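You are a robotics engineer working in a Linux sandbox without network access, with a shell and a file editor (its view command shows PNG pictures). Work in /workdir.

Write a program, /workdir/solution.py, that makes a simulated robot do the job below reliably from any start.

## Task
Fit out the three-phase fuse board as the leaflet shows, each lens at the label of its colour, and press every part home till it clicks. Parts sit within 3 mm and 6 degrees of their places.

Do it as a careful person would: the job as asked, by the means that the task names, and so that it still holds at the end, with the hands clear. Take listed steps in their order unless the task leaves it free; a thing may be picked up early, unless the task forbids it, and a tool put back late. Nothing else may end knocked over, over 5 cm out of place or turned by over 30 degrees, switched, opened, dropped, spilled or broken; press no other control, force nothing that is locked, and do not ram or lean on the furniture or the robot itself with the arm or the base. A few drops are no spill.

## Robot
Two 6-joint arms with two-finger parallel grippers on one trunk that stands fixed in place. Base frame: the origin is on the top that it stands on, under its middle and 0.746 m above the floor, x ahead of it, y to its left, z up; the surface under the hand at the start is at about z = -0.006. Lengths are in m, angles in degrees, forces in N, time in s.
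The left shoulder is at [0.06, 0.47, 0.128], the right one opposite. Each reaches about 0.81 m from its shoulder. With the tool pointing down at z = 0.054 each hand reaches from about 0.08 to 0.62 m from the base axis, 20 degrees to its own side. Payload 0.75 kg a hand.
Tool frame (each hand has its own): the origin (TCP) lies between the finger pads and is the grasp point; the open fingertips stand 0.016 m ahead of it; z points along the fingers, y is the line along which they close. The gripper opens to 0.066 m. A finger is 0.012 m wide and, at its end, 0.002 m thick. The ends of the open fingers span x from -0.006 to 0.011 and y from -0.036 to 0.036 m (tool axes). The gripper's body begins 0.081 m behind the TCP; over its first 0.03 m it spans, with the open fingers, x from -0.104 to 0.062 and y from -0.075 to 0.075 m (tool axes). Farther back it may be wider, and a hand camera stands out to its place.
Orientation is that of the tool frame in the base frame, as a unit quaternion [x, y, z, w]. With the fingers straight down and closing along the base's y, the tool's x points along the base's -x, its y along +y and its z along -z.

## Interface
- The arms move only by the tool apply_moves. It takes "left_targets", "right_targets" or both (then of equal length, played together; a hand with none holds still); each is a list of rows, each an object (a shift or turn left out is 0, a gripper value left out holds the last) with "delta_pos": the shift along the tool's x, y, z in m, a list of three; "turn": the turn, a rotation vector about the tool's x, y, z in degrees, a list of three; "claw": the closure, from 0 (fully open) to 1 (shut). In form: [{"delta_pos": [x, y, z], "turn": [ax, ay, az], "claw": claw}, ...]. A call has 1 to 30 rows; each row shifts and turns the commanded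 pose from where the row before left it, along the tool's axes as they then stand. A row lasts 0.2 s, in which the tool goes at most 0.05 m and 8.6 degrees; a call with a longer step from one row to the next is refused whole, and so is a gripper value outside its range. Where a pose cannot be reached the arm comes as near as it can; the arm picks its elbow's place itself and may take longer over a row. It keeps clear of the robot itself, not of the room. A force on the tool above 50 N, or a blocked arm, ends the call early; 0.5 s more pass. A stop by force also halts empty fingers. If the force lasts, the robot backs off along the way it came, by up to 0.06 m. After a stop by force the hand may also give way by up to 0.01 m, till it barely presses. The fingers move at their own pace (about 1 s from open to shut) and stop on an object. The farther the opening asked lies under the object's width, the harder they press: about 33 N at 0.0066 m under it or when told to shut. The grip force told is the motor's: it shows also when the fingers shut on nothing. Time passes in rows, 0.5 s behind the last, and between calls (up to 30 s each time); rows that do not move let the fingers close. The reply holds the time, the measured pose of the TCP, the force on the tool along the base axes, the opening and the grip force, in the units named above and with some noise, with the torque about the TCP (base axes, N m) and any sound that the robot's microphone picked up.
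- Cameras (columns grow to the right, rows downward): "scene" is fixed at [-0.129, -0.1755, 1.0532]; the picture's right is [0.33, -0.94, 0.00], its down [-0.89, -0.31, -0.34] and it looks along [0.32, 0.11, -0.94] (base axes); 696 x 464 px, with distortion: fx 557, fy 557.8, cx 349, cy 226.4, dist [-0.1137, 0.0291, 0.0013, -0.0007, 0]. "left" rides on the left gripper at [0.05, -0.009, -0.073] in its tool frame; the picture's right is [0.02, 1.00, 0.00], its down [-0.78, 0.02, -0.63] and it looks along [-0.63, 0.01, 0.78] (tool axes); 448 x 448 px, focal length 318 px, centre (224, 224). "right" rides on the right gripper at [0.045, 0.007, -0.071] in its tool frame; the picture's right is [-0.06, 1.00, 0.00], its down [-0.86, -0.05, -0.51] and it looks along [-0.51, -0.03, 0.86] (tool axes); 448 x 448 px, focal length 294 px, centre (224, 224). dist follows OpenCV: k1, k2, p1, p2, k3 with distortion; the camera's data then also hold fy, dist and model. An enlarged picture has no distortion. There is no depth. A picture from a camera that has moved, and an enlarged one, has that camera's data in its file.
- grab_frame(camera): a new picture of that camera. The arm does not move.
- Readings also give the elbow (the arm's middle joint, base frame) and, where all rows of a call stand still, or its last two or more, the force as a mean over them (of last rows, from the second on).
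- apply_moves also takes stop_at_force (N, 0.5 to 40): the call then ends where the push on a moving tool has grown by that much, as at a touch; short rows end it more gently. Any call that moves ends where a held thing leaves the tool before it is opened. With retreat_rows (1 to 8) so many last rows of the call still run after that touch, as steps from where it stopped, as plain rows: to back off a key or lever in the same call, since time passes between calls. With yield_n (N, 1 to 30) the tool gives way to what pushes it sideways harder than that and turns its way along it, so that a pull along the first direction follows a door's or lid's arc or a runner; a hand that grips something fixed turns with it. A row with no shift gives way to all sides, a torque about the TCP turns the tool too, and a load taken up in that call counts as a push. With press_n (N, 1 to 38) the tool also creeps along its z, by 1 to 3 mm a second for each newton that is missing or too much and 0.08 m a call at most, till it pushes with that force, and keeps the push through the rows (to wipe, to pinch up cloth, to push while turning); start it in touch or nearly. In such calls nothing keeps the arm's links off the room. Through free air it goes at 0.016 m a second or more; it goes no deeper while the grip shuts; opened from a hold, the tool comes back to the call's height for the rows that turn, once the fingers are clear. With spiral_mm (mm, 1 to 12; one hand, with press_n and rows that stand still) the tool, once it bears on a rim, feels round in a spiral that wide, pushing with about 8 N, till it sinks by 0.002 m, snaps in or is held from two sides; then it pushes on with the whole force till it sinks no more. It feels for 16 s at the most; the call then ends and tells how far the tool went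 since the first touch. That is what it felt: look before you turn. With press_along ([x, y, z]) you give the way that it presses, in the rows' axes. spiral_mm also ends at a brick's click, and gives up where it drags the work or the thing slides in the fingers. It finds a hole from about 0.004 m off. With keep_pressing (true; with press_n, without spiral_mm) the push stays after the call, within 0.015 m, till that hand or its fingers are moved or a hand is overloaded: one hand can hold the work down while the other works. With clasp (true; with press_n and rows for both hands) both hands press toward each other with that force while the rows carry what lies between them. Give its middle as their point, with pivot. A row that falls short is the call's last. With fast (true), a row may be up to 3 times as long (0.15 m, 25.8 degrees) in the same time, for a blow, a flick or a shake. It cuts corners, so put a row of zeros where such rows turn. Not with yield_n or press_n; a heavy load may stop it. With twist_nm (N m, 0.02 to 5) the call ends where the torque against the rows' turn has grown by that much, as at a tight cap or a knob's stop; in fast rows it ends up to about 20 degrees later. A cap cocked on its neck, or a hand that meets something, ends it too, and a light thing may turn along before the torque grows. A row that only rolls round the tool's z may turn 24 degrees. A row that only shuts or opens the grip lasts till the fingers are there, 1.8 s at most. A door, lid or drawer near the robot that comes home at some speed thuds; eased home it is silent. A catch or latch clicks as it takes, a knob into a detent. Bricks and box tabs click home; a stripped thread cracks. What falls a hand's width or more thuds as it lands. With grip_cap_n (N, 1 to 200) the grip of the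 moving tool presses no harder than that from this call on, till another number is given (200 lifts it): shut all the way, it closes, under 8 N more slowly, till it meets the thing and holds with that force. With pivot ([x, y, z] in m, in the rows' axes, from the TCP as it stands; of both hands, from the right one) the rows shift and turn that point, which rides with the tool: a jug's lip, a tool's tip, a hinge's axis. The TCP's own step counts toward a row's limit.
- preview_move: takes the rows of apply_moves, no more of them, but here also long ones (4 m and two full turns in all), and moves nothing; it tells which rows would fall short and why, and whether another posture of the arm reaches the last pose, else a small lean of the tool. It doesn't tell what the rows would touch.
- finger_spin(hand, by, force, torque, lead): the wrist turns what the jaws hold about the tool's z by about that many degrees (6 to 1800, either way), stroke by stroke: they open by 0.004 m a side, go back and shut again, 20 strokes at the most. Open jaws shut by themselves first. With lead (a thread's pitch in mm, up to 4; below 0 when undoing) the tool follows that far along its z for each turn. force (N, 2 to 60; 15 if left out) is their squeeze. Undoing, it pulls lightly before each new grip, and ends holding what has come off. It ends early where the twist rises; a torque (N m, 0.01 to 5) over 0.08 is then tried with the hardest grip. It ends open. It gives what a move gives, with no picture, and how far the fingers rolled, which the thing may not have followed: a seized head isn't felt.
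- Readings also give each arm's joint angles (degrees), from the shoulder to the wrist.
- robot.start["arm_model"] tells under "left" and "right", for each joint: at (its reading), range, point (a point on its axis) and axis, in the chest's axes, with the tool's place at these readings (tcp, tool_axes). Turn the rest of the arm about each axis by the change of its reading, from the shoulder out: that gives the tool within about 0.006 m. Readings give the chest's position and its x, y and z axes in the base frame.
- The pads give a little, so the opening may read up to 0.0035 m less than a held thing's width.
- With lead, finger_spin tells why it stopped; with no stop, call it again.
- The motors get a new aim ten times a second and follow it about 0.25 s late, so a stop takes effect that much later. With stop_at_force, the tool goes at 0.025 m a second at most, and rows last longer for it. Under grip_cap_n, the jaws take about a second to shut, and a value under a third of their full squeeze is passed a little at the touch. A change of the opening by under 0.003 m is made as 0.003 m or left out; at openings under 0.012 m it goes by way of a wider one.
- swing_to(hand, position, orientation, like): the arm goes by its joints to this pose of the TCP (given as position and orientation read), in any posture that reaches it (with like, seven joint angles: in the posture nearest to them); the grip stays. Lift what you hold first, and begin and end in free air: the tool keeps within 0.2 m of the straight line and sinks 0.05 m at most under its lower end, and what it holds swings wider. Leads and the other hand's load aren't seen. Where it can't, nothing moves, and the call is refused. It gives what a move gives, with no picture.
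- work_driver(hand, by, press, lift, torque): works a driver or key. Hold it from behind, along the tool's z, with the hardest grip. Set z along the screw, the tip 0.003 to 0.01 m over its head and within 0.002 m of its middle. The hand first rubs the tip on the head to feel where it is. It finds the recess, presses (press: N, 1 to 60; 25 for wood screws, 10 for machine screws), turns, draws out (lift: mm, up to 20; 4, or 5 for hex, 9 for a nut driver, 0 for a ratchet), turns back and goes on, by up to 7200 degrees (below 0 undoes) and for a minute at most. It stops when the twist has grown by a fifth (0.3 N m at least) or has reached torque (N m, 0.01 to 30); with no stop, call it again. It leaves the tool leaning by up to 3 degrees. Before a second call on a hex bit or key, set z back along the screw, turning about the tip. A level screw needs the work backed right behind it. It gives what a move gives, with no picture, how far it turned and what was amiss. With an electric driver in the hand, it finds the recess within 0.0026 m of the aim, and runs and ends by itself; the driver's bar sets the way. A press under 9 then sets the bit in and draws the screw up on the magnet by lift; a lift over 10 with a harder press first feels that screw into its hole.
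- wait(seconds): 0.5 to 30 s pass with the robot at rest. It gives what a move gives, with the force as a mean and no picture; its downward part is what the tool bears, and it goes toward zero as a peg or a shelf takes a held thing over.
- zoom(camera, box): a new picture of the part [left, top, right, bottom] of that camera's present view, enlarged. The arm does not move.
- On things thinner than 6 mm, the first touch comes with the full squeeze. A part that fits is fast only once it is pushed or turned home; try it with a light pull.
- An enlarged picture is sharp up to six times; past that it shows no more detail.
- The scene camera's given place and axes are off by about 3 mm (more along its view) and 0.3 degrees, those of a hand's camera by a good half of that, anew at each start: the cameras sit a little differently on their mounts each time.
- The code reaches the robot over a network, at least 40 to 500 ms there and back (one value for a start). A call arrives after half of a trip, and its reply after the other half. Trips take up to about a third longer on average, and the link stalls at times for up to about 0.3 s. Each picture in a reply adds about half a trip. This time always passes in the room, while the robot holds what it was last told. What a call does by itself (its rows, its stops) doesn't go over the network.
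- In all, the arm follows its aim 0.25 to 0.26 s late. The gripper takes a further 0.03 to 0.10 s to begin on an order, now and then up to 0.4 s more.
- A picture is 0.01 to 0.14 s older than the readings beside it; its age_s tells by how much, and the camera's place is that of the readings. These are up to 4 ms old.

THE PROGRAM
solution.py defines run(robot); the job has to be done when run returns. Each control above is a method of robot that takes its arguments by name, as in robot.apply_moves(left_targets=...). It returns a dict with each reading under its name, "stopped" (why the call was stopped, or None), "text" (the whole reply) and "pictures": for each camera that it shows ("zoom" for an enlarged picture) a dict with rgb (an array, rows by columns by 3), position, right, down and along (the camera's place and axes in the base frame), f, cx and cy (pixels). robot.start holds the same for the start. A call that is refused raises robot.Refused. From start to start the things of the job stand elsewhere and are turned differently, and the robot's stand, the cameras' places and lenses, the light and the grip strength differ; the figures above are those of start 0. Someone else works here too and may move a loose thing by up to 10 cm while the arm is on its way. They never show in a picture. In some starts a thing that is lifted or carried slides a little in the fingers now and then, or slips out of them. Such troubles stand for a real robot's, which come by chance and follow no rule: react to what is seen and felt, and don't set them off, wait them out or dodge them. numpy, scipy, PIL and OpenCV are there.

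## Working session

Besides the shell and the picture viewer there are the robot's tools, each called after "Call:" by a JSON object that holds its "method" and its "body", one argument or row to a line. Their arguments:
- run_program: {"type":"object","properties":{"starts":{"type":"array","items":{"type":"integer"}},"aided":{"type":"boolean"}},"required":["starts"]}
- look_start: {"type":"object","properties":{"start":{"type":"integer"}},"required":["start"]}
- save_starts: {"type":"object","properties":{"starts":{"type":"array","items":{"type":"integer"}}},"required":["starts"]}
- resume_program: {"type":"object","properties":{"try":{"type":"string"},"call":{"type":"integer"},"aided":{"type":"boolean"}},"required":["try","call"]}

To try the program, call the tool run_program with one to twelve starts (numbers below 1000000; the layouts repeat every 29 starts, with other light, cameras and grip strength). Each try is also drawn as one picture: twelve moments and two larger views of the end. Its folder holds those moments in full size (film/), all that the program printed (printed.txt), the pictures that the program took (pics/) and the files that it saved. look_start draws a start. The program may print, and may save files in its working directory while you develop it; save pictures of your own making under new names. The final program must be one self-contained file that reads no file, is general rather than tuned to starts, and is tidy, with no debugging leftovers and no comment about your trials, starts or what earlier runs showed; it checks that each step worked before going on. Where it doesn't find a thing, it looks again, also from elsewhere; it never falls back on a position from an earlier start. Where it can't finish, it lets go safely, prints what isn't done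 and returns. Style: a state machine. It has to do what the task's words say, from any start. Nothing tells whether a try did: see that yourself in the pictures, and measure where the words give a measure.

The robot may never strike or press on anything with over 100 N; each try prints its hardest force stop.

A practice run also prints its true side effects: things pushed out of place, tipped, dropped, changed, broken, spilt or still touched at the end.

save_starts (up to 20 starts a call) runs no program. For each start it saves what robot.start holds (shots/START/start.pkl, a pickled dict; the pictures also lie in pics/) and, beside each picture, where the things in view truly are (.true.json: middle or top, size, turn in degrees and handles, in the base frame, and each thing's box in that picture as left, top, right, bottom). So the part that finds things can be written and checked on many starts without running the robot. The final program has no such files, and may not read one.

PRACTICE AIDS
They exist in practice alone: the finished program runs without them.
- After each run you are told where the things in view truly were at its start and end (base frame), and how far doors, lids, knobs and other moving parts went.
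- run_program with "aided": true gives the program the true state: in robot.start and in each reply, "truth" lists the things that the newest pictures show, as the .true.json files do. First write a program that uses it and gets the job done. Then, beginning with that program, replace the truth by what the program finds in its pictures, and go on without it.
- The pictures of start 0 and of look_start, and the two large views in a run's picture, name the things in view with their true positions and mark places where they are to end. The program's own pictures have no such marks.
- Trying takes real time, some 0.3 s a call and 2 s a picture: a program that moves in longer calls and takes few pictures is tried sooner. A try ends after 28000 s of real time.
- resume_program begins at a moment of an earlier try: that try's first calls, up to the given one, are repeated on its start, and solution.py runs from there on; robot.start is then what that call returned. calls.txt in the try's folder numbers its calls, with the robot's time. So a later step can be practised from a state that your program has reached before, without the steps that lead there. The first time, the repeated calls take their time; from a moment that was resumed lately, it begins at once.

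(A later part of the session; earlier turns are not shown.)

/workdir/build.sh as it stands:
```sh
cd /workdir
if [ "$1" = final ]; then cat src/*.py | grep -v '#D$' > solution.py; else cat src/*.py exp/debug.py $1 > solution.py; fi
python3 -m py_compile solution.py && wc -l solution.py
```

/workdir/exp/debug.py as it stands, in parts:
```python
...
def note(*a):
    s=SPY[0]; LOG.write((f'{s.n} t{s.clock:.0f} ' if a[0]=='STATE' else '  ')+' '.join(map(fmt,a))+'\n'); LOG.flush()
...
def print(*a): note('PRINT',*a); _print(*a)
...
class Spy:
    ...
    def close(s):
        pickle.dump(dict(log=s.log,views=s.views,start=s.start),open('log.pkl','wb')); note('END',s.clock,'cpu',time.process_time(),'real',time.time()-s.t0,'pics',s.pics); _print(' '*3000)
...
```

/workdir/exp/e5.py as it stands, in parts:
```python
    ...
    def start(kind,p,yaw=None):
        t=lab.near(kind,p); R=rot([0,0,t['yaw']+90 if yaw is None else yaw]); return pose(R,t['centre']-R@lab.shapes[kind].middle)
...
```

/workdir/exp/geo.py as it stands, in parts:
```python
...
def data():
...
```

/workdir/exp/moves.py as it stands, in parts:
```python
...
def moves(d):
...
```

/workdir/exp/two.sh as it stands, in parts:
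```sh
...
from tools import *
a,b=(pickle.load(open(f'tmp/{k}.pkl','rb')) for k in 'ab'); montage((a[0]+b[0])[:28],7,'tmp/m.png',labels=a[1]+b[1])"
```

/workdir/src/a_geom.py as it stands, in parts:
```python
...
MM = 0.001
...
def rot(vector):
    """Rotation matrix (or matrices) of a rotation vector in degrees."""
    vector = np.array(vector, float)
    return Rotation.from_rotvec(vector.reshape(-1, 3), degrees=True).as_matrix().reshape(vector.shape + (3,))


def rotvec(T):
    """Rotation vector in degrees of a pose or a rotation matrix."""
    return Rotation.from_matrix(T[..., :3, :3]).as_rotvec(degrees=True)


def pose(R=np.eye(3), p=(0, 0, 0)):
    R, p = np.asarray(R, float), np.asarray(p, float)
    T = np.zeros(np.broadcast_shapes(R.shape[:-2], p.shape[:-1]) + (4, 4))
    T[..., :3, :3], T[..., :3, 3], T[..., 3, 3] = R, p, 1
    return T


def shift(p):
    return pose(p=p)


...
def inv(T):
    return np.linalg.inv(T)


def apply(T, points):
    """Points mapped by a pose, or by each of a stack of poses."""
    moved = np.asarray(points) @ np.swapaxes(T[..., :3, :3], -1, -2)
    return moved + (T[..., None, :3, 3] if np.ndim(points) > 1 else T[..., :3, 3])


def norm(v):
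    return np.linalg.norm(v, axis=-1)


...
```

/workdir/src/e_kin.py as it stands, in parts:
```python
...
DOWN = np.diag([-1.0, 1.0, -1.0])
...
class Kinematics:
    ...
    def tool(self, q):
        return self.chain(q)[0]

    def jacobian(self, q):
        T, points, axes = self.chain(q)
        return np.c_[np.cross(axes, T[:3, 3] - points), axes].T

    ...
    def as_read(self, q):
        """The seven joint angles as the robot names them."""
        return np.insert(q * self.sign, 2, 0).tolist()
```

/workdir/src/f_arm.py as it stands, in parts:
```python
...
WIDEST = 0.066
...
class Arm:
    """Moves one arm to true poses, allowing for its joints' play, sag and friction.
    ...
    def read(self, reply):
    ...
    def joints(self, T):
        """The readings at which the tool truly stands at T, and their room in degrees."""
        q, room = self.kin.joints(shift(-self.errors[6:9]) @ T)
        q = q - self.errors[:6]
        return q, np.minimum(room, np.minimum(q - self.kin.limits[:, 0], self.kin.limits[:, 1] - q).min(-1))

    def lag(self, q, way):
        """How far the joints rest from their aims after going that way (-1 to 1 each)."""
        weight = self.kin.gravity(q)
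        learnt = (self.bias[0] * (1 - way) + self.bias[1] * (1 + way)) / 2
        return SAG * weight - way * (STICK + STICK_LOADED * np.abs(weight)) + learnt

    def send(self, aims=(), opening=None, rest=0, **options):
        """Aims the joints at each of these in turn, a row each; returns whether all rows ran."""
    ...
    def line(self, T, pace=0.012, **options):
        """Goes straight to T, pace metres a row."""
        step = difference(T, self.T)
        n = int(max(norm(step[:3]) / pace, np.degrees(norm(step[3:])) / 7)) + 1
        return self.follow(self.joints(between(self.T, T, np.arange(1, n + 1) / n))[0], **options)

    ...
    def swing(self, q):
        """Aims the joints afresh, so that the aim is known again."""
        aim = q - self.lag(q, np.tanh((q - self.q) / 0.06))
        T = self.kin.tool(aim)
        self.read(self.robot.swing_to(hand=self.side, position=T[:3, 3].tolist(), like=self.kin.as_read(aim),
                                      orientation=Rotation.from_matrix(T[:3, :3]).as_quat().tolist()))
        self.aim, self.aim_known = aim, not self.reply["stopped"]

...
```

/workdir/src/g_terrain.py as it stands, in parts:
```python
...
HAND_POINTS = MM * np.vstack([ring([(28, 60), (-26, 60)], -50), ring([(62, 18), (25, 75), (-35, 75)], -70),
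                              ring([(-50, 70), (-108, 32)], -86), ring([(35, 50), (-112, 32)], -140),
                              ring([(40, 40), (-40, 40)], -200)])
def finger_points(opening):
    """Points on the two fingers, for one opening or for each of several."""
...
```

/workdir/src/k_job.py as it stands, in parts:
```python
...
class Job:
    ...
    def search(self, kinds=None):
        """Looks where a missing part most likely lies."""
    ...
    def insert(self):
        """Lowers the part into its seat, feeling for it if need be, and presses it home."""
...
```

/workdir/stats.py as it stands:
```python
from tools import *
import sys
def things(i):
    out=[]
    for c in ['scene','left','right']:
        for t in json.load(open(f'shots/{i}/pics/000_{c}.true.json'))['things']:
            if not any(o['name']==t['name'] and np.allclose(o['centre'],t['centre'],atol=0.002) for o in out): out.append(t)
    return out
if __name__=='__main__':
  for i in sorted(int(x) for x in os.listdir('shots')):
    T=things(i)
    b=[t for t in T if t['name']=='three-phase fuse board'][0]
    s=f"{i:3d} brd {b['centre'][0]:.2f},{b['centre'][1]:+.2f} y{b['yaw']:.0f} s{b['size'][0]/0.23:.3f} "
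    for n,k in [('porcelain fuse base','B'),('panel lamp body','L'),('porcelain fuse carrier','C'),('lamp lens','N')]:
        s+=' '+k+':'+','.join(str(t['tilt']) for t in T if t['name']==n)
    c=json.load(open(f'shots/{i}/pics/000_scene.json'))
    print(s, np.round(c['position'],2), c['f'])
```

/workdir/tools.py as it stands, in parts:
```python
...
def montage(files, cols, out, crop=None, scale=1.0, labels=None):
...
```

```bash
cd /workdir && cat > exp/lag2.py <<'EOF'
import sys; sys.path.insert(0,'/workdir/exp')
from moves import *
np.set_printoptions(precision=2,sign=' ',floatmode='fixed')
R=[];rows=[]
for st in (0,14,28):
  for x in moves(f'runs/012_start{st}'):
    a=x['arm']; dq=x['q']-x['q0']; da=x['aims'][-1]-x['aims'][max(len(x['aims'])-5,0)]
    if abs(x['force'][2])<5.5 and np.all(np.abs(dq)>0.25) and np.all(da*dq>0):
        r=x['q']-x['aims'][-1]-a.lag(x['q'],np.sign(dq)); c=a.kin.jacobian(x['q'])@np.radians(r); W=rot(-x['q'][0]*Z)
        R.append(np.r_[W@c[:3]/MM,np.degrees(W@c[3:]),r,x['fast'],c[:3]/MM,a.kin.tool(x['aims'][-1])[:3,3]/MM])
R=np.array(R)
for f in (0,1):
    k=R[:,12]==f; print(f,k.sum(),'mean',R[k,:6].mean(0),'sd',R[k,:6].std(0),'mad',1.48*np.median(np.abs(R[k,:6]-np.median(R[k,:6],0)),0),'joint',R[k,6:12].std(0))
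for ax in range(3):
    fs=np.arange(0.01,3,0.0005); r=np.clip(R[:,13+ax]-R[:,13+ax].mean(),-3,3); P=np.abs(np.exp(2j*np.pi*fs[:,None]*R[:,16+ax])@r)**2/len(r)/r.var(); print(1/fs[P.argmax()],P.max())
L=pickle.load(open('runs/012_start14/log.pkl','rb'))
print(L['log'][326][2]['text'][:900])
EOF
python3 exp/lag2.py
```

```text
0 101 mean [ 0.11 -0.20 -0.20 -0.02  0.02 -0.03] sd [ 0.86  0.91  1.13  0.16  0.20  0.15] mad [ 0.81  0.80  1.02  0.18  0.18  0.14] joint [ 0.23  0.21  0.25  0.31  0.24  0.40]
1 210 mean [ 0.03 -0.11 -0.64  0.01  0.04 -0.02] sd [ 1.20  1.30  1.26  0.15  0.19  0.19] mad [ 1.03  0.96  1.27  0.15  0.18  0.17] joint [ 0.32  0.27  0.33  0.20  0.25  0.39]
51.282051282051256 8.777078383638107
0.40543279951348027 8.392495016559307
57.14285714285712 14.478270928798942
clock: 475.2
left_position: [0.2488, 0.4684, 0.2268]
left_orientation: [-0.002, 1.0, 0.002, -0.004]
left_force: [-0.3, 1.6, -0.2]
left_torque: [-0.05, 0.03, -0.07]
left_opening: 0.0464
left_gripper_force: 0.1
left_joint angles: [0.7, -32.1, 0.0, 119.7, -0.2, 93.0, 0.8]
left_elbow: [-0.0489, 0.471, 0.4141]
right_position: [0.4075, -0.009, 0.1063]
right_orientation: [0.98, 0.19, 0.044, -0.034]
right_force: [13.7, 18.9, 2.0]
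right_torque: [-0.11, -0.02, -0.13]
right_opening: 0.0365
right_gripper_force: 26.6
right_joint angles: [53.1, 45.2, 0.0, 43.3, -0.5, 85.1, -148.8]
right_elbow: [0.2131, -0.2661, 0.2971]
right joints allow a turn about the tool's z of: [320.0, -20.0]
chest position: [-0.0, 0.0001, 0.1281]
chest axes: [[1.0, 0.0, 0.0], [0.0, 1.0, 0.0], [0.0, 0.0, 1.0]]
```

```bash
cd /workdir && cat > exp/e7.py <<'EOF'
def run(robot):
    raw=robot; robot=Spy(robot); arms=[Arm(robot,'left'),Arm(robot,'right')]
    for a in arms: a.swing(a.home)
    a=arms[1]; T0=pose(DOWN,[0.36,-0.2,0.22]); q0=a.joints(T0)[0]
    def dev(T): return (a.T-T)[:3,3]/MM
    def series(tag,step,how,n=10):
        a.swing(q0); a.line(shift(-0.02*Z)@T0); out=[]
        way=np.sign(a.joints(shift(-0.03*Z)@T0)[0]-q0)*[0,1,1,0,1,0]
        for k in range(n):
            T=shift(-(0.02+step*(k+1))*Z)@T0; q=a.joints(T)[0]; aim=q-a.lag(q,way)
            if how=='swing':
                A=a.kin.tool(aim); a.read(robot.swing_to(hand=a.side,position=A[:3,3].tolist(),like=a.kin.as_read(aim),orientation=Rotation.from_matrix(A[:3,:3]).as_quat().tolist())); a.aim=aim
            elif how=='zero': a.send(rest=2)
            else: a.send([aim],**how)
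            out.append(np.r_[dev(T),a.q[5]-q[5]])
        note(tag,robot.clock)
        for r in np.array(out).T: note('   ',r)
    series('zero',0,'zero',5); series('0.3',0.0003,{}); series('1',0.001,{}); series('3',0.003,{}); series('3 again',0.003,{}); series('swing',0.003,'swing'); series('saf',0.003,dict(stop_at_force=40)); series('rest',0.003,dict(rest=4))
    rng=np.random.default_rng(int(abs(robot.start['left_position'][0])*1e4)); data=[]
    for a in arms: a.swing(a.home)
    while len(data)<450:
        a=arms[len(data)%2]; sg=np.sign(a.kin.shoulder[1])
        if rng.random()<0.65: p=a.kin.shoulder*[1,1,0]+rot(rng.uniform(-100,40)*sg*Z)@X*rng.uniform(0.1,0.36)+rng.uniform(0,0.15)*Z
        else: p=np.array([rng.uniform(0.04,0.25),rng.uniform(-0.2,0.2),rng.uniform(0,0.35)])
        T=pose(rot(rng.uniform(0,360)*Z)@rot(rng.uniform(0,60)*X)@rot(rng.uniform(0,360)*Z)@DOWN,p)
        q,room=a.joints(T)
        if room<3 or abs(q[0])>100: continue
        P=a.kin.tool(np.linspace(a.aim,q,7))
        try: r=raw.preview_move(**{a.side+'_targets':[{"delta_pos": D[:3, 3].tolist(), "turn": rotvec(D).tolist()} for D in inv(P[:-1])@P[1:]]})
        except raw.Refused as e: r={'text':'REFUSED '+str(e)}
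        data.append((a.side,q,r['text']))
    pickle.dump(data,open('prev.pkl','wb')); robot.close()
EOF
bash build.sh exp/e7.py
```

```text
1873 solution.py
```

Call:
{"method": "run_program", "body": {
  "starts": [0,14],
  "aided": true
}}

```text
start 0: the program ran to its end; ended at 397 s after 545 calls; force stops 0; side effects: none; picture: runs/013_start0/film.png
truly, at the start (base frame, m): porcelain fuse base middle [0.27, 0.265, 0.016], turned 151.0 degrees; porcelain fuse base middle [0.383, 0.148, 0.023], turned -89.0 degrees; porcelain fuse base middle [0.384, 0.083, 0.023], turned -89.0 degrees; panel lamp body middle [0.441, -0.256, 0.027], turned 14.0 degrees; panel lamp body middle [0.448, -0.457, 0.027], turned 22.0 degrees; panel lamp body middle [0.196, -0.313, 0.016], turned -99.0 degrees; porcelain fuse carrier middle [0.16, -0.086, 0.009], turned 117.0 degrees; porcelain fuse carrier middle [0.269, 0.113, 0.02], turned 91.0 degrees; porcelain fuse carrier middle [0.276, 0.078, 0.026], turned -89.0 degrees; lamp lens middle [0.243, -0.378, 0.018], turned 43.0 degrees; lamp lens middle [0.254, -0.489, 0.006], turned -155.0 degrees; lamp lens middle [0.283, -0.316, 0.018], turned 94.0 degrees; three-phase fuse board middle [0.337, -0.104, 0.027], turned -89.0 degrees; fuse board kit board middle [0.337, -0.104, 0.012], turned -89.0 degrees; yellow link lead middle [0.297, -0.647, -0.001]; fuse board leaflet middle [0.584, -0.158, 0.123], turned -88.0 degrees
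truly, at the end (base frame, m): porcelain fuse base middle [0.27, 0.265, 0.016], turned 151.0 degrees; porcelain fuse base middle [0.383, 0.148, 0.023], turned -89.0 degrees; porcelain fuse base middle [0.384, 0.083, 0.023], turned -89.0 degrees; panel lamp body middle [0.441, -0.256, 0.027], turned 14.0 degrees; panel lamp body middle [0.448, -0.457, 0.027], turned 22.0 degrees; panel lamp body middle [0.196, -0.313, 0.016], turned -99.0 degrees; porcelain fuse carrier middle [0.16, -0.086, 0.009], turned 117.0 degrees; porcelain fuse carrier middle [0.269, 0.113, 0.02], turned 91.0 degrees; porcelain fuse carrier middle [0.276, 0.078, 0.026], turned -89.0 degrees; lamp lens middle [0.243, -0.378, 0.018], turned 43.0 degrees; lamp lens middle [0.254, -0.489, 0.006], turned -155.0 degrees; lamp lens middle [0.283, -0.316, 0.018], turned 94.0 degrees; yellow link plug middle [0.192, 0.443, -0.001], turned 68.0 degrees; yellow link lead middle [0.251, 0.388, -0.003]; yellow link plug middle [0.179, 0.384, -0.001], turned 87.0 degrees; yellow link plug middle [0.237, -0.645, -0.001], turned 81.0 degrees

start 14: the program ran to its end; ended at 152 s after 545 calls; force stops 0; side effects: none; picture: runs/013_start14/film.png
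truly, at the start (base frame, m): porcelain fuse base middle [0.282, 0.343, 0.012], turned -107.0 degrees; porcelain fuse base middle [0.553, 0.235, 0.015], turned 3.0 degrees; porcelain fuse base middle [0.415, 0.155, 0.027], turned 129.0 degrees; panel lamp body middle [0.445, -0.292, 0.031], turned -74.0 degrees; panel lamp body middle [0.096, -0.194, 0.014], turned -75.0 degrees; panel lamp body middle [0.427, -0.408, 0.031], turned 67.0 degrees; porcelain fuse carrier middle [0.194, -0.043, 0.018], turned -130.0 degrees; porcelain fuse carrier middle [0.476, 0.333, 0.016], turned 42.0 degrees; porcelain fuse carrier middle [0.324, 0.086, 0.024], turned -111.0 degrees; lamp lens middle [0.247, -0.317, 0.021], turned 118.0 degrees; lamp lens middle [0.203, -0.346, 0.021], turned 154.0 degrees; lamp lens middle [0.303, -0.256, 0.021], turned 123.0 degrees; three-phase fuse board middle [0.356, -0.071, 0.031], turned -94.0 degrees; fuse board kit board middle [0.356, -0.071, 0.016], turned -94.0 degrees; fuse board leaflet middle [0.611, -0.056, 0.131], turned -96.0 degrees; yellow link lead middle [0.331, 0.416, 0.001]
truly, at the end (base frame, m): porcelain fuse base middle [0.282, 0.343, 0.012], turned -107.0 degrees; porcelain fuse base middle [0.553, 0.235, 0.015], turned 3.0 degrees; porcelain fuse base middle [0.415, 0.155, 0.027], turned 129.0 degrees; panel lamp body middle [0.445, -0.292, 0.031], turned -74.0 degrees; panel lamp body middle [0.096, -0.194, 0.014], turned -75.0 degrees; panel lamp body middle [0.427, -0.408, 0.031], turned 67.0 degrees; porcelain fuse carrier middle [0.194, -0.043, 0.018], turned -130.0 degrees; porcelain fuse carrier middle [0.476, 0.333, 0.016], turned 42.0 degrees; porcelain fuse carrier middle [0.324, 0.086, 0.024],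 turned -111.0 degrees; lamp lens middle [0.247, -0.317, 0.021], turned 118.0 degrees; lamp lens middle [0.203, -0.346, 0.021], turned 154.0 degrees; lamp lens middle [0.303, -0.256, 0.021], turned 123.0 degrees; yellow link plug middle [0.186, -0.544, 0.001], turned 82.0 degrees; yellow link lead middle [0.26, -0.574, 0.0]; yellow link plug middle [0.205, -0.634, 0.001], turned 123.0 degrees
```

```bash
cd /workdir; cut -c1-150 runs/013_start0/log.txt | head -50; python3 -c "
import pickle,re,collections
D=pickle.load(open('runs/013_start0/prev.pkl','rb'))
c=collections.Counter(re.sub(r'-?[\d.]+','#',t)[:330] for _,_,t in D)
for t,n in c.most_common(6): print(n,t)"
```

```text
  zero 16.1
      [-0.10 -0.10 -0.10 -0.10 -0.10]
      [0.30 0.30 0.30 0.30 0.30]
      [-0.60 -0.60 -0.60 -0.60 -0.60]
      [0.09 0.09 0.09 0.09 0.09]
  0.3 32.1
      [-0.10 -0.20 0.30 0.30 -0.10 0.00 0.00 0.20 0.20 -0.30]
      [-0.70 -0.80 -0.40 -0.40 -0.50 -0.40 -0.40 -0.30 -0.30 -0.80]
      [0.60 0.50 0.30 0.60 -0.30 -0.70 -0.40 -0.40 -0.10 -0.80]
      [0.14 0.14 0.09 0.09 0.16 0.12 0.12 0.15 0.15 0.15]
  1 47.9
      [0.20 0.10 0.10 0.50 0.10 0.40 0.10 0.50 0.30 0.80]
      [-0.00 -0.40 -0.40 0.20 0.10 0.30 -0.20 0.10 -0.20 0.40]
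      [0.1 -0.3 0.6 0.7 -0.9 -0.3 -1.3 -0.5 -0.4 -0.2]
      [-0.09 -0.16 -0.16 -0.09 -0.06 -0.12 -0.09 -0.10 -0.16 -0.10]
  3 63.5
      [-0.80 -0.20 -0.70 -0.40 -0.20 -0.10 0.40 0.00 0.30 0.50]
      [-0.20 0.40 -0.00 -0.10 0.40 0.60 0.70 0.60 0.70 0.80]
      [-0.30 0.00 -0.20 0.90 0.30 0.10 -0.30 -0.40 0.20 0.10]
      [0.22 0.22 0.23 0.08 0.11 0.12 0.09 0.00 -0.02 -0.02]
  3 again 79.6
      [-0.0 0.5 1.0 0.6 0.6 1.0 0.3 0.8 0.9 0.4]
      [-0.60 -0.10 -0.00 -0.30 -0.10 0.10 -0.50 0.20 0.20 -0.50]
      [-0.80 -0.10 -0.20 -0.00 -0.20 0.10 -0.20 -0.10 -0.30 -0.70]
      [0.01 0.01 -0.02 -0.01 -0.04 -0.02 -0.01 -0.04 -0.05 -0.02]
  swing 95.6
      [0.80 0.60 0.70 0.30 0.40 0.70 0.50 0.70 0.60 0.90]
      [-0.40 -0.80 -0.40 -0.80 -0.40 -0.30 -0.60 -0.60 -0.70 -0.20]
      [-0.40 -0.30 -0.00 -0.60 -0.10 -0.30 -0.30 -0.20 -0.30 0.10]
      [-0.05 -0.07 -0.04 0.01 -0.01 -0.03 0.01 -0.01 -0.01 -0.04]
  saf 111.7
      [-0.60 -0.10 -0.10 -0.60 -0.30 -0.10 0.10 0.10 -0.40 -0.10]
      [-0.40 -0.30 0.30 -0.60 -0.30 -0.10 0.10 0.30 -0.00 -0.10]
      [0.1 -0.0 -0.2 -1.1 0.2 0.0 0.9 0.0 -0.7 -0.7]
      [0.01 -0.02 0.04 -0.00 -0.00 -0.00 0.05 0.08 0.09 0.05]
  rest 135.6
      [-0.40 -0.50 -0.20 -0.30 0.20 0.20 0.30 -0.30 -0.10 0.00]
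      [-0.20 -0.40 0.00 0.00 0.30 0.60 0.50 0.10 0.30 0.10]
      [-0.70 -0.20 -0.30 -0.00 -0.30 0.50 0.60 -0.40 -0.60 -0.70]
      [0.02 0.01 0.02 0.08 0.01 0.04 0.08 0.04 0.10 0.07]
  END 139.1 cpu 2.49 real 256.5 pics 0
388 every row is in reach
16 left hand would fall short: row # (row #: the arm would meet the robot's body; short by # m and # degrees; no clear posture reaches the last pose from here; it does with the tool turned by [#, #, #] degrees about the base axes)
14 right hand would fall short: row #, # (row #: the arm would meet the robot's body; short by # m and # degrees; no clear posture reaches the last pose from here)
11 right hand would fall short: row # (row #: the arm would meet the robot's body; short by # m and # degrees; no clear posture reaches the last pose from here; it does with the tool turned by [#, #, #] degrees about the base axes)
6 left hand would fall short: row #, # (row #: the arm would meet the robot's body; short by # m and # degrees; no clear posture reaches the last pose from here)
6 right hand would fall short: row # (row #: the arm would meet the robot's body; short by # m and # degrees; no clear posture reaches the last pose from here)
```

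```bash
cd /workdir && awk '/choose carrier/{f=1} f' runs/012_start28/log.txt | sed -n 1,42p | cut -c1-150; grep -n "verify" runs/012_start28/log.txt | grep -v STATE | cut -c1-100; ls runs/012_start28/*board.jpg | sed -n 30,75p | xargs -n1 basename | cut -c2-5 | tr '\n' ' '
```

```text
  choose carrier 2 13.6 left [0.28 0.35 0.02] tilt 109.8 x(0,18)p60 lean 49.8
344 t500 STATE approach
  refit 0.78 76.1 1 [1.4 -0.5 -2.3] [-0.29 0.22 0.66]
347 t512 STATE grasp
  pre [1.4 -0.4 -21.1]
  at [0.6 -2.1 1.4] [0.14 -0.06 -0.46] [3.3 0.6 0.4]
  closed 45.6 45.8
352 t520 STATE route
  hold 0.67 [-3.5 0.3 0.3] [-0.1 -9.7 0.2] 45.6 45.8
  route inf 10.6 inf
353 t520 STATE set_down
  set down [0.16 0.18 0.01] 43.0 26.7
  down [-0.5 -1.1 -3.6] [0.1 0.7 10.4]
358 t531 STATE choose
  choose carrier 2 1.86 right [0.16 0.18 0.01] tilt 43.0 y(0,16)p0 lean 43.0
358 t531 STATE approach
  refit 0.88 107.6 1 [-2.7 -4.8 -1.3] [-1.7 -2.9 -2.8]
361 t541 STATE choose
  choose carrier 2 2.58 right [0.16 0.17 0.01] tilt 43.1 x(0,16)p10 lean 33.2
361 t541 STATE approach
  refit 0.93 113.8 1 [1.9 0.3 -1.0] [-1.5 3.1 1.1]
363 t547 STATE grasp
  pre [1.6 -0.7 -18.4]
  at [1.3 0.9 0.2] [0.05 0.19 0.15] [-3.2 -15.3 0.7]
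  closed 45.6 45.8
368 t555 STATE route
  hold 0.76 [-1.4 0.3 -0.0] [-0.2 -2.0 0.3] 45.6 45.8
  route 0.71 10.8 49.8
369 t555 STATE align
  hover right [54 6 100 10 64 143] lean 11.9
  hold 0.84 [-1.7 0.1 0.1] [-0.1 -4.3 -0.0] 45.6 45.8
  board 0.84 1947.5 [-1.0 -0.5 0.1] [-0.30 0.09 0.14]
  hold 0.82 [-0.3 -1.3 0.7] [-0.11 0.47 -0.12] 45.6 45.8
  board 0.83 1807.2 [-0.99 -0.46 -0.15] [-0.14 -0.08 0.11]
  miss 2.19 kin [-0.5 -0.3 12.2] seen [-2.1 -0.2 11.6] [0.14 0.45 0.47]
  hold 0.82 [-0.07 -0.73 0.14] [-0.12 0.07 -0.09] 45.6 45.8
  board 0.84 1849.0 [-1.1 -0.6 0.1] [-0.10 -0.16 0.14]
  miss 1.62 kin [-0.6 -0.7 13.5] seen [-1.6 -0.1 13.0] [-0.15 -0.02 0.06]
  hold 0.79 [0.1 -1.3 -0.2] [-0.13 -0.08 -0.05] 45.6 45.8
  board 0.85 2030.7 [-0.70 -0.50 0.12] [-0.08 -0.09 0.13]
  miss 0.63 kin [1.2 -0.2 14.9] seen [-0.7 0.2 15.0] [0.24 -0.43 0.04]
380 t567 STATE insert
106:  verify True 0.95 [-0.26 -0.30 0.92] [0.19 0.27 0.27]
135:  verify True 0.99 [-0.01 -0.07 0.80] [0.35 0.28 0.08]
164:  verify True 0.95 [-0.4 0.2 1.0] [0.07 0.22 0.01]
315:  verify True 0.79 [2.0 0.5 -2.6] [0.9 -1.9 0.1]
322:  verify True 0.85 [-0.3 -0.3 1.9] [0.43 0.12 -0.00]
358:  verify True 0.81 [-0.5 -0.0 1.6] [0.0 -1.6 0.0]
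391:  verify True 0.85 [-0.60 0.16 0.48] [0.84 0.89 0.03]
514:  verify True 0.52 [-0.21 -0.31 0.81] [-0.53 0.33 -0.18]
585:  verify True 0.69 [-2.2 1.8 4.2] [3.9 0.1 0.5]
593:  verify False 0.51 [-0.22 -0.22 1.00] [-0.49 0.32 -0.38]
603:  verify False 0.59 [-0.1 -0.8 1.0] [-1.4 -0.3 -1.5]
644:  verify True 0.67 [-0.9 1.5 2.0] [3.3 -0.0 1.4]
0341 0344 0371 0374 0377 0380 0383 0388 0391 0394 0397 0400 0403 0421 0424 0427 0430 0433 0440 0443 0483 0486 0489 0492 0495 0501 0504 0506 0516 0518 0530 0544 0547 0550 0553 0556 0561 0564 
```

```bash
cd /workdir && cat > m.py <<'EOF'
import sys
from tools import *
d=glob.glob(f'runs/{sys.argv[1]}')[0] if '_' in sys.argv[1] else None
fs=[];lb=[]
for a in sys.argv[1:]:
    if '_' in a: d='runs/'+a.replace('_','_start'); continue
    if a[0]=='x': sc=float(a[1:]); continue
    for f in glob.glob(f'{d}/v{int(a):04d}_*.jpg')[:1]: fs.append(f); lb.append(d.split('start')[1]+':'+a)
sc=globals().get('sc',1.0)
montage(fs,min(len(fs),int(3.6/sc)),'tmp/m.png',scale=sc,labels=lb)
EOF
sed -i '3d' m.py; python3 m.py 012_28 347 371 377 383 421 427
```

```text
(no output)
```

View /workdir/tmp/m.png

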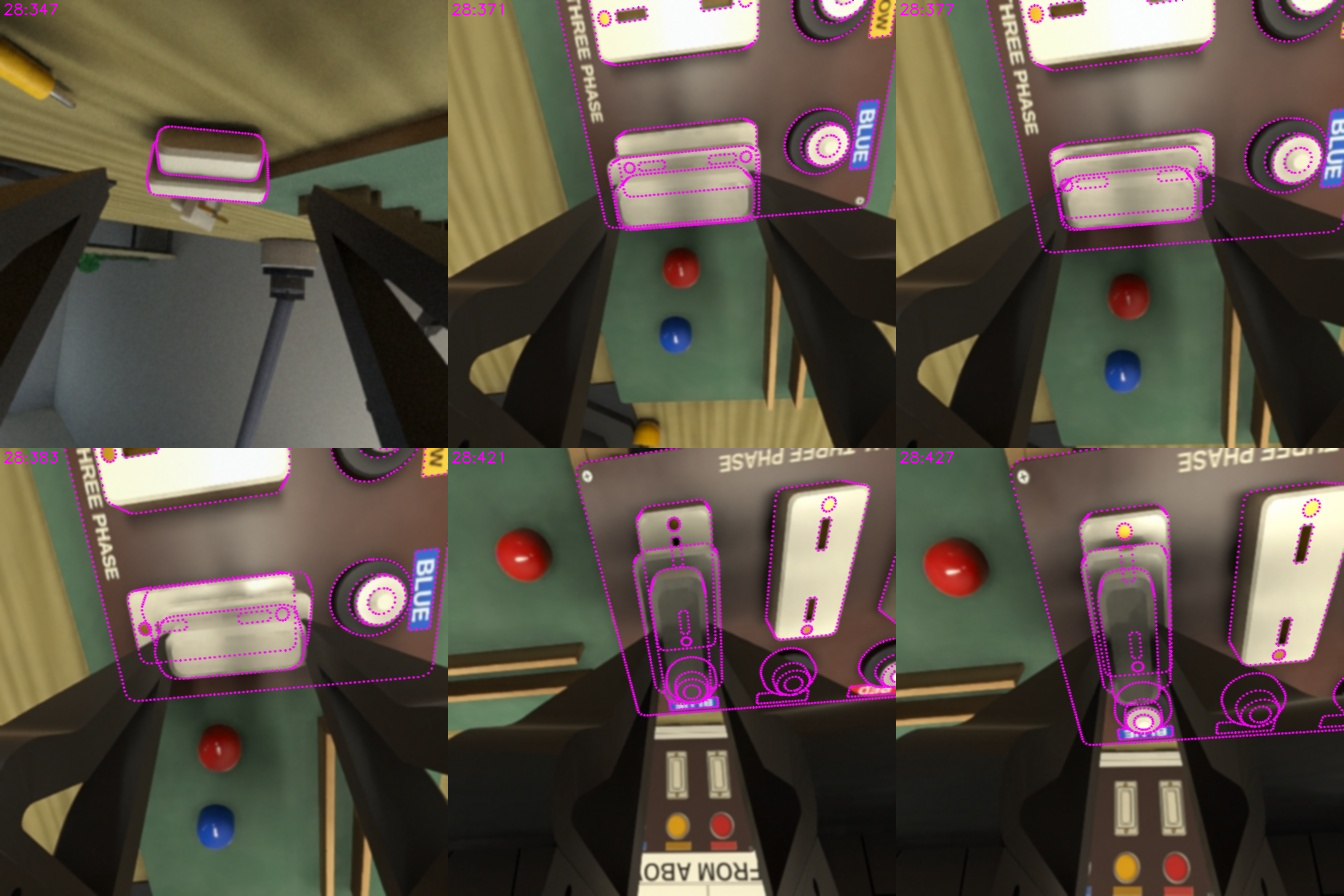

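```bash
cd /workdir && cat > exp/body.py <<'EOF'
import sys,re; sys.path.insert(0,'/workdir')
from dev import *
D=[]
for st in (0,14):
    d=f'runs/013_start{st}'; L=pickle.load(open(d+'/log.pkl','rb'))
    class R: start=L['start']
    arms={s:Arm(R,s) for s in ('left','right')}
    for side,q,t in pickle.load(open(d+'/prev.pkl','rb')):
        m=re.search(r'fall short: row ([\d, ]+)',t); bad=bool(m) and '6' in m.group(1)
        if m and (not bad or 'body' not in t): continue
        a=arms[side]; D.append((bad,a.kin.tool(q),a.kin.shoulder,q))
bad=np.array([d[0] for d in D]); T=np.array([d[1] for d in D]); S=np.array([d[2] for d in D]); Q=np.array([d[3] for d in D])
near=norm((T[:,:3,3]-S)[:,:2])<norm(T[:,:2,3])+0.05
print(len(D),bad[near].sum(),bad[~near].sum())
def best(f,k,name):
    o=np.argsort(f[k]); b=bad[k][o]; err=np.cumsum(~b)+(b.sum()-np.cumsum(b)); i=err.argmin(); last=np.flatnonzero(b).max()
    return err[i],name,round(f[k][o][i],3),'all',round(f[k][o][last],3),int(np.sum(~b[:last]))
for k,C in ((near,S*[1,1,0]),(~near,S*0)):
    res=[]
    for name,P in [('hand',np.vstack([HAND_POINTS,finger_points(WIDEST)])),('fing',finger_points(WIDEST)),('axis',np.linspace(0,-0.2,11)[:,None]*Z)]+[(f'pt{z}',np.array([[0,0,-z]])) for z in (0,0.05,0.1)]:
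        W=apply(T,P)-C[:,None]
        for h in (0.01,0.03,0.06,0.09,0.13,0.2,0.6):
            for hx in (0,0.04,0.06,0.08,0.1,0.12):
              for hy in (0,0.04,0.06,0.08,0.1,0.12):
                res.append(best(norm(np.maximum(np.abs(W)-[hx,hy,h],0)).min(1),k,(name,'box',hx,hy,h)))
              res.append(best(np.hypot(np.maximum(norm(W[...,:2])-hx,0),np.maximum(W[...,2]-h,0)).min(1),k,(name,'cyl',hx,h)))
    for r in sorted(res,key=lambda r:r[0])[:5]: print(r)
np.set_printoptions(precision=2)
pickle.dump((bad,T,S,Q),open('tmp/body.pkl','wb'))
EOF
python3 exp/body.py
```

```text
900 102 19
(np.int64(17), ('hand', 'cyl', 0.08, 0.06), np.float64(0.036), 'all', np.float64(0.062), 79)
(np.int64(18), ('hand', 'box', 0.04, 0.04, 0.03), np.float64(0.077), 'all', np.float64(0.094), 53)
(np.int64(18), ('hand', 'cyl', 0.04, 0.03), np.float64(0.082), 'all', np.float64(0.098), 48)
(np.int64(18), ('hand', 'cyl', 0.06, 0.06), np.float64(0.048), 'all', np.float64(0.063), 40)
(np.int64(19), ('hand', 'box', 0.06, 0.04, 0.06), np.float64(0.046), 'all', np.float64(0.065), 47)
(np.int64(8), ('hand', 'box', 0, 0, 0.09), np.float64(0.032), 'all', np.float64(0.125), 88)
(np.int64(8), ('hand', 'box', 0, 0.04, 0.09), np.float64(0.022), 'all', np.float64(0.119), 109)
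(np.int64(8), ('hand', 'box', 0, 0.06, 0.09), np.float64(0.021), 'all', np.float64(0.117), 117)
(np.int64(8), ('hand', 'cyl', 0, 0.09), np.float64(0.032), 'all', np.float64(0.125), 88)
(np.int64(9), ('hand', 'box', 0, 0, 0.06), np.float64(0.038), 'all', np.float64(0.153), 117)
```

```bash
cd /workdir && cat > exp/body2.py <<'EOF'
import sys,re; sys.path.insert(0,'/workdir')
from dev import *
bad,T,S,Q=pickle.load(open('tmp/body.pkl','rb'))
P=np.vstack([HAND_POINTS,finger_points(WIDEST)]); W=apply(T,P); W[...,1]*=np.sign(S[:,1:2]); R=W-[0.06,0.47,0]
im=np.full((400,1200,3),255,np.uint8)
def pl(x,y,x0,y0,k=1200):
    u=(x0+x*k).astype(int).ravel(); v=(y0-y*k).astype(int).ravel(); ok=(u>=x0//300*300)&(u<x0//300*300+300)&(v>=0)&(v<400); im[v[ok],u[ok]]=(0,120,0)
    for g in np.arange(-0.15,0.35,0.05):
        if 0<=x0%300+g*k<300: cv2.line(im,(int(x0+g*k),0),(int(x0+g*k),400),(200,200,200) if abs(g)>.01 else (0,0,255))
        cv2.line(im,(x0//300*300,int(y0-g*k)),(x0//300*300+300,int(y0-g*k)),(200,200,200) if abs(g)>.01 else (0,0,255))
G=R[~bad].reshape(-1,3); pl(norm(G[:,:2]),G[:,2],10,370); g=G[G[:,2]<0.025]; pl(g[:,0],g[:,1],330,150)
G=W[~bad].reshape(-1,3); pl(norm(G[:,:2]),G[:,2],610,370); g=G[G[:,2]>0.1]; pl(g[:,0],g[:,1],1020,200)
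cv2.imwrite('tmp/m.png',im)
EOF
python3 exp/body2.py
```

```text
(no output)
```

View /workdir/tmp/m.png

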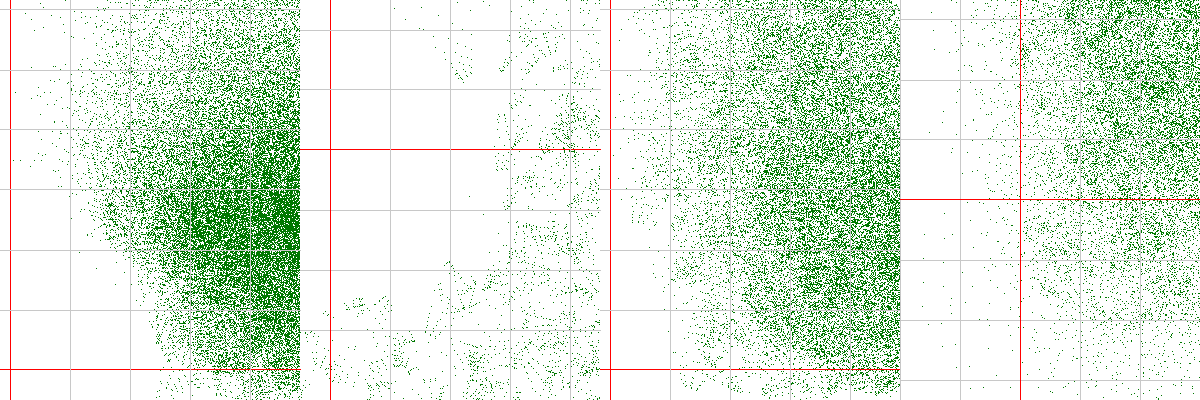

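```bash
cd /workdir && cat > exp/body3.py <<'EOF'
import sys,re; sys.path.insert(0,'/workdir')
from dev import *
from scipy.optimize import minimize
np.set_printoptions(precision=3)
bad,T,S,Q=pickle.load(open('tmp/body.pkl','rb'))
def clear(p):
    H=p[:16].reshape(4,4); P=np.vstack([H[:,:3],H[:,:3]*[1,-1,1]]); r=np.r_[H[:,3],H[:,3]]; W=apply(T,P); out=[]
    B=W-(S*[1,1,0])[:,None]
    out.append(np.hypot(norm(B[...,:2]-[p[16],0]),np.maximum(B[...,2]-p[17],0))-p[18]-r)
    out.append(np.hypot(norm(B[...,:2]),np.maximum(B[...,2]-p[19],0))-p[20]-r)
    out.append(np.hypot(norm(W[...,:2]),np.maximum(W[...,2]-p[21],0))-p[22]-r)
    out.append(norm(W[...,:2]-[p[24],0])-p[23]-r)
    return np.concatenate(out,1)
def loss(p,k):
    c=clear(p); c=-np.log(np.exp(-c/k).sum(1)+1e-200)*k
    return np.logaddexp(0,np.where(bad,c,-c)/k).sum()+np.sum((p-p0)**2)*300
p0=np.array([0,0.02,0,0.02, 0,0.03,-0.08,0.05, -0.07,0,-0.11,0.04, 0,0,-0.18,0.04, 0,0.03,0.1, 0.13,0.06, 0.03,0.05, 0.025,0])
p=p0
for k in (0.008,0.003,0.0015): p=minimize(loss,p,args=(k,),method='L-BFGS-B').x
c=clear(p).min(1); print(p[:16].reshape(4,4),p[16:]); print('err',np.sum(bad&(c>0)),np.sum(~bad&(c<0)),np.sort(c[bad])[-8:],np.sort(c[~bad])[:8])
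EOF
python3 exp/body3.py
```

```text
[[ 0.001  0.036  0.01   0.013]
 [ 0.015  0.068 -0.104  0.031]
 [-0.066 -0.    -0.113  0.053]
 [ 0.008 -0.    -0.167  0.033]] [ 0.001  0.017  0.117  0.094  0.064  0.068  0.047 -0.012 -0.008]
err 10 7 [0.001 0.001 0.002 0.002 0.003 0.007 0.015 0.042] [-0.016 -0.006 -0.003 -0.002 -0.001 -0.001 -0.     0.   ]
```

```bash
cd /workdir && grep -hE "hover|push|snap" runs/012_start28/log.txt | sed -n '8,48p' | cut -c1-110; grep -hE "hover|push|snap" runs/012_start0/log.txt | tail -12 | cut -c1-110
```

```text
  [ 143 apply_moves ['heard: snap']
  push 12.0 [2.5 -4.7 23.7] [0.56 0.57 0.93] [-0.67 -0.53 -0.13]
  hover left [-56 44 44 0 91 101] lean 1.59
  [ 277 apply_moves ['heard: snap']
  push 12.0 [-1.0 -0.7 19.7] [-1.3 0.5 1.4] [0.41 0.29 -0.18]
  [ 288 apply_moves ['heard: snap']
  push 12.0 [-3.3 4.6 17.3] [-0.14 -0.63 -0.42] [-0.15 -0.07 0.02]
  hover right [52 34 62 4 84 55] lean 0.87
  push 12.0 [0.4 1.2 21.3] [0.79 0.61 0.35] [0.01 -0.80 0.65]
  [ 316 apply_moves ['heard: snap']
  push 24.0 [-3.1 -0.2 28.3] [0.55 0.19 -0.42] [-0.6 -1.6 1.2]
  hover right [48 21 83 4 75 -159] lean 1.28
  [ 339 apply_moves ['heard: snap']
  push 12.0 [-1.9 -0.8 18.3] [-0.56 0.62 -0.08] [0.5 0.0 1.1]
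  hover right [54 6 100 10 64 143] lean 11.9
  hover right [52 5 102 13 59 141] lean 16.3
  hover right [57 14 89 3 77 59] lean 0.04
  push 12.0 [0.2 2.8 25.5] [-0.8 0.6 4.7] [0.83 -0.44 0.12]
  push 23.5 [-2.6 -0.7 28.1] [-0.0 0.6 2.0] [0.6 -1.1 0.7]
  [ 438 apply_moves ['heard: snap']
  push 33.3 [-1.3 1.1 34.9] [1.2 0.7 0.4] [0.4 -1.6 0.8]
  hover right [61 25 72 1 83 64] lean 1.63
  push 12.0 [-0.6 1.0 24.1] [-0.1 0.6 4.7] [1.1 -0.5 0.2]
  [ 499 apply_moves ['heard: snap']
  push 24.0 [1.3 5.6 31.1] [0.67 0.73 0.19] [0.7 -1.5 0.8]
  push 12.0 [2.6 5.7 18.3] [-0.3 0.5 -1.2] [0.29 -0.34 0.13]
  push 24.0 [0.2 4.4 30.6] [-0.1 0.3 -1.3] [0.00 -0.95 0.36]
  push 32.0 [4.5 10.8 42.3] [0.1 0.3 -1.3] [-0.1 -1.2 0.6]
  push 12.0 [0.4 -0.4 16.7] [0.9 0.3 -1.1] [0.21 -0.57 -0.31]
  push 24.0 [1.3 3.6 30.8] [1.0 0.2 -1.2] [0.12 -0.81 -0.08]
  push 31.8 [-2.9 -0.3 36.1] [1.2 0.1 -1.2] [-0.1 -1.3 0.0]
  push 36.0 [-2.5 -1.1 39.9] [1.4 0.1 -1.3] [-0.3 -1.6 0.4]
  push 39.0 [2.6 8.9 46.0] [1.6 0.1 -1.3] [-0.3 -1.9 0.5]
  hover left [-63 32 60 3 86 -57] lean 1.42
  [ 559 apply_moves ['heard: snap']
  push 12.0 [0.8 -3.9 20.4] [-1.1 0.4 1.4] [-0.44 -0.01 -0.03]
  hover right [48 27 75 -1 77 48] lean 3.48
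  [ 234 apply_moves ['heard: snap']
  push 12.0 [-0.2 0.8 19.0] [0.31 0.20 -0.61] [-0.23 -0.34 0.27]
  hover right [41 20 86 2 76 40] lean 0.56
  push 10.9 [1.8 -2.6 37.6] [7.9 0.3 15.5] [0.4 20.7 -0.8]
  push 14.0 [-0.9 -4.1 37.5] [8.1 0.5 15.3] [0.4 20.7 -0.6]
  push 17.1 [-3.0 -6.3 39.6] [8.2 0.6 15.0] [0.0 20.2 -0.6]
  push 20.1 [-4.4 -7.3 39.3] [8.5 0.8 14.8] [-0.0 20.0 -0.4]
  push 23.1 [-4.8 -6.9 43.5] [8.6 0.8 14.4] [-0.2 19.9 -0.2]
  push 12.0 [-0.1 1.1 19.4] [0.87 0.40 -0.29] [0.14 -0.48 0.01]
  [ 277 apply_moves ['heard: snap']
  push 24.0 [-0.7 1.7 30.9] [0.7 -0.2 -1.0] [-0.32 -0.82 0.59]
```

```bash
cd /workdir && sed -n 304,323p runs/012_start28/log.txt | cut -c1-150; grep -h "heard" runs/012_start*/log.txt | sed 's/.*apply_moves//' | sort | uniq -c; python3 - <<'EOF'
import pickle
L=pickle.load(open('/workdir/runs/012_start28/log.pkl','rb'))['log']
for n in range(275,292):
    name,kw,r=L[n-1]
    print(n,name,[k for k in kw if 'targ' in k or k=='camera'],r.get('left_force'),r.get('left_torque'),r.get('left_position'),r.get('right_force'),r.get('right_position'))
EOF
python3 m.py 012_28 274 279 282 284 292 x0.8
```

```text
274 t405 STATE insert
  in [-1.3 0.7 12.6] 22.0 [1.9 -2.1 3.2]
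  in [-1.0 0.7 1.9] [4.8 -6.6 12.0]
  [ 277 apply_moves ['heard: snap']
  push 12.0 [-1.0 -0.7 19.7] [-1.3 0.5 1.4] [0.41 0.29 -0.18]
  hold 0.79 [-0.11 -0.12 0.29] [-0.2 1.8 0.0] 34.0 34.5
  board 0.82 2204.5 [1.7 1.0 -1.0] [0.05 -0.73 0.42]
  HOME lamp True [0.97 0.29 -0.68] [0.3 2.0 -0.4]
  [ 280 apply_moves ['heard: pop']
281 t415 STATE verify
  board 0.87 2376.9 [1.3 0.6 -0.4] [-0.0 -1.0 0.4]
  verify True 0.79 [2.0 0.5 -2.6] [0.9 -1.9 0.1]
282 t415 STATE press
  board 0.98 1559.9 [1.0 0.5 -0.4] [-0.03 -0.21 0.06]
  [ 288 apply_moves ['heard: snap']
  push 12.0 [-3.3 4.6 17.3] [-0.14 -0.63 -0.42] [-0.15 -0.07 0.02]
291 t430 STATE verify
  board 0.97 1597.9 [1.2 0.4 -0.4] [-0.08 -0.17 0.06]
  verify True 0.85 [-0.3 -0.3 1.9] [0.43 0.12 -0.00]
292 t430 STATE choose
      1  ['heard: pop']
     19  ['heard: snap']
      1  ['the right tool went since the first touch: [-0.002, -0.002, -0.0086]', 'heard: snap', 'stopped in row 10 (right hand): it sank and bears again, or is held from two sides; the commanded pose is now the measured one']
275 apply_moves ['left_targets'] [1.9, -2.1, 3.2] [0.04, 0.0, 0.08] [0.3716, 0.013, 0.0739] [4.9, 1.4, 3.6] [0.2492, -0.4718, 0.2276]
276 apply_moves ['left_targets'] [4.8, -6.6, 12.0] [0.22, 0.13, 0.09] [0.3714, 0.013, 0.0632] [4.3, 2.3, 2.5] [0.2492, -0.4718, 0.2276]
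277 apply_moves ['left_targets'] [-1.0, -0.7, 19.7] [-0.3, -0.22, 0.22] [0.3714, 0.0133, 0.0627] [4.1, 1.6, 3.1] [0.2492, -0.4718, 0.2276]
278 apply_moves ['left_targets'] [-3.4, 6.4, 8.4] [-0.42, -0.25, 0.01] [0.3713, 0.0131, 0.0628] [5.0, 2.5, 3.5] [0.2492, -0.4718, 0.2276]
279 grab_frame ['camera'] None None None None None
280 apply_moves ['left_targets'] [2.3, -1.5, 1.2] [-0.15, -0.05, 0.02] [0.3715, 0.0126, 0.0628] [3.9, 1.8, 1.6] [0.2492, -0.4718, 0.2276]
281 apply_moves ['left_targets'] [-7.9, 10.4, -3.2] [0.0, -0.09, -0.05] [0.3746, 0.0142, 0.1033] [4.5, 2.1, 1.9] [0.2492, -0.4718, 0.2276]
282 grab_frame ['camera'] None None None None None
283 apply_moves ['left_targets'] [5.2, -6.4, -0.7] [0.03, 0.02, -0.11] [0.3738, 0.0144, 0.1126] [4.9, 2.4, 2.9] [0.2492, -0.4718, 0.2276]
284 grab_frame ['camera'] None None None None None
285 apply_moves ['left_targets'] [10.1, -16.5, 0.6] [0.14, 0.0, -0.01] [0.3754, 0.0148, 0.0983] [4.7, 1.6, 2.3] [0.2492, -0.4718, 0.2276]
286 apply_moves ['left_targets'] [1.5, -2.0, 4.6] [0.09, 0.02, 0.08] [0.3741, 0.0136, 0.0864] [5.1, 1.6, 1.7] [0.2492, -0.4718, 0.2276]
287 apply_moves ['left_targets'] [3.7, -7.6, 12.6] [0.24, 0.25, -0.13] [0.3743, 0.0137, 0.0718] [4.4, 1.8, 3.0] [0.2492, -0.4718, 0.2276]
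288 apply_moves ['left_targets'] [-3.3, 4.6, 17.3] [0.29, 0.34, -0.14] [0.3744, 0.014, 0.0709] [4.2, 1.1, 2.8] [0.2492, -0.4718, 0.2276]
289 apply_moves ['left_targets'] [-5.4, 7.2, 7.2] [0.02, 0.02, 0.1] [0.3743, 0.0138, 0.071] [5.3, 1.4, 2.9] [0.2492, -0.4718, 0.2276]
290 apply_moves ['left_targets'] [-9.8, 12.6, -3.0] [-0.02, -0.09, 0.12] [0.3743, 0.0139, 0.1097] [4.3, 3.2, 3.0] [0.2492, -0.4718, 0.2276]
291 apply_moves ['left_targets'] [-6.5, 9.0, -1.6] [0.03, -0.06, 0.06] [0.3747, 0.0133, 0.1116] [4.0, 2.2, 3.0] [0.2492, -0.4718, 0.2276]
```

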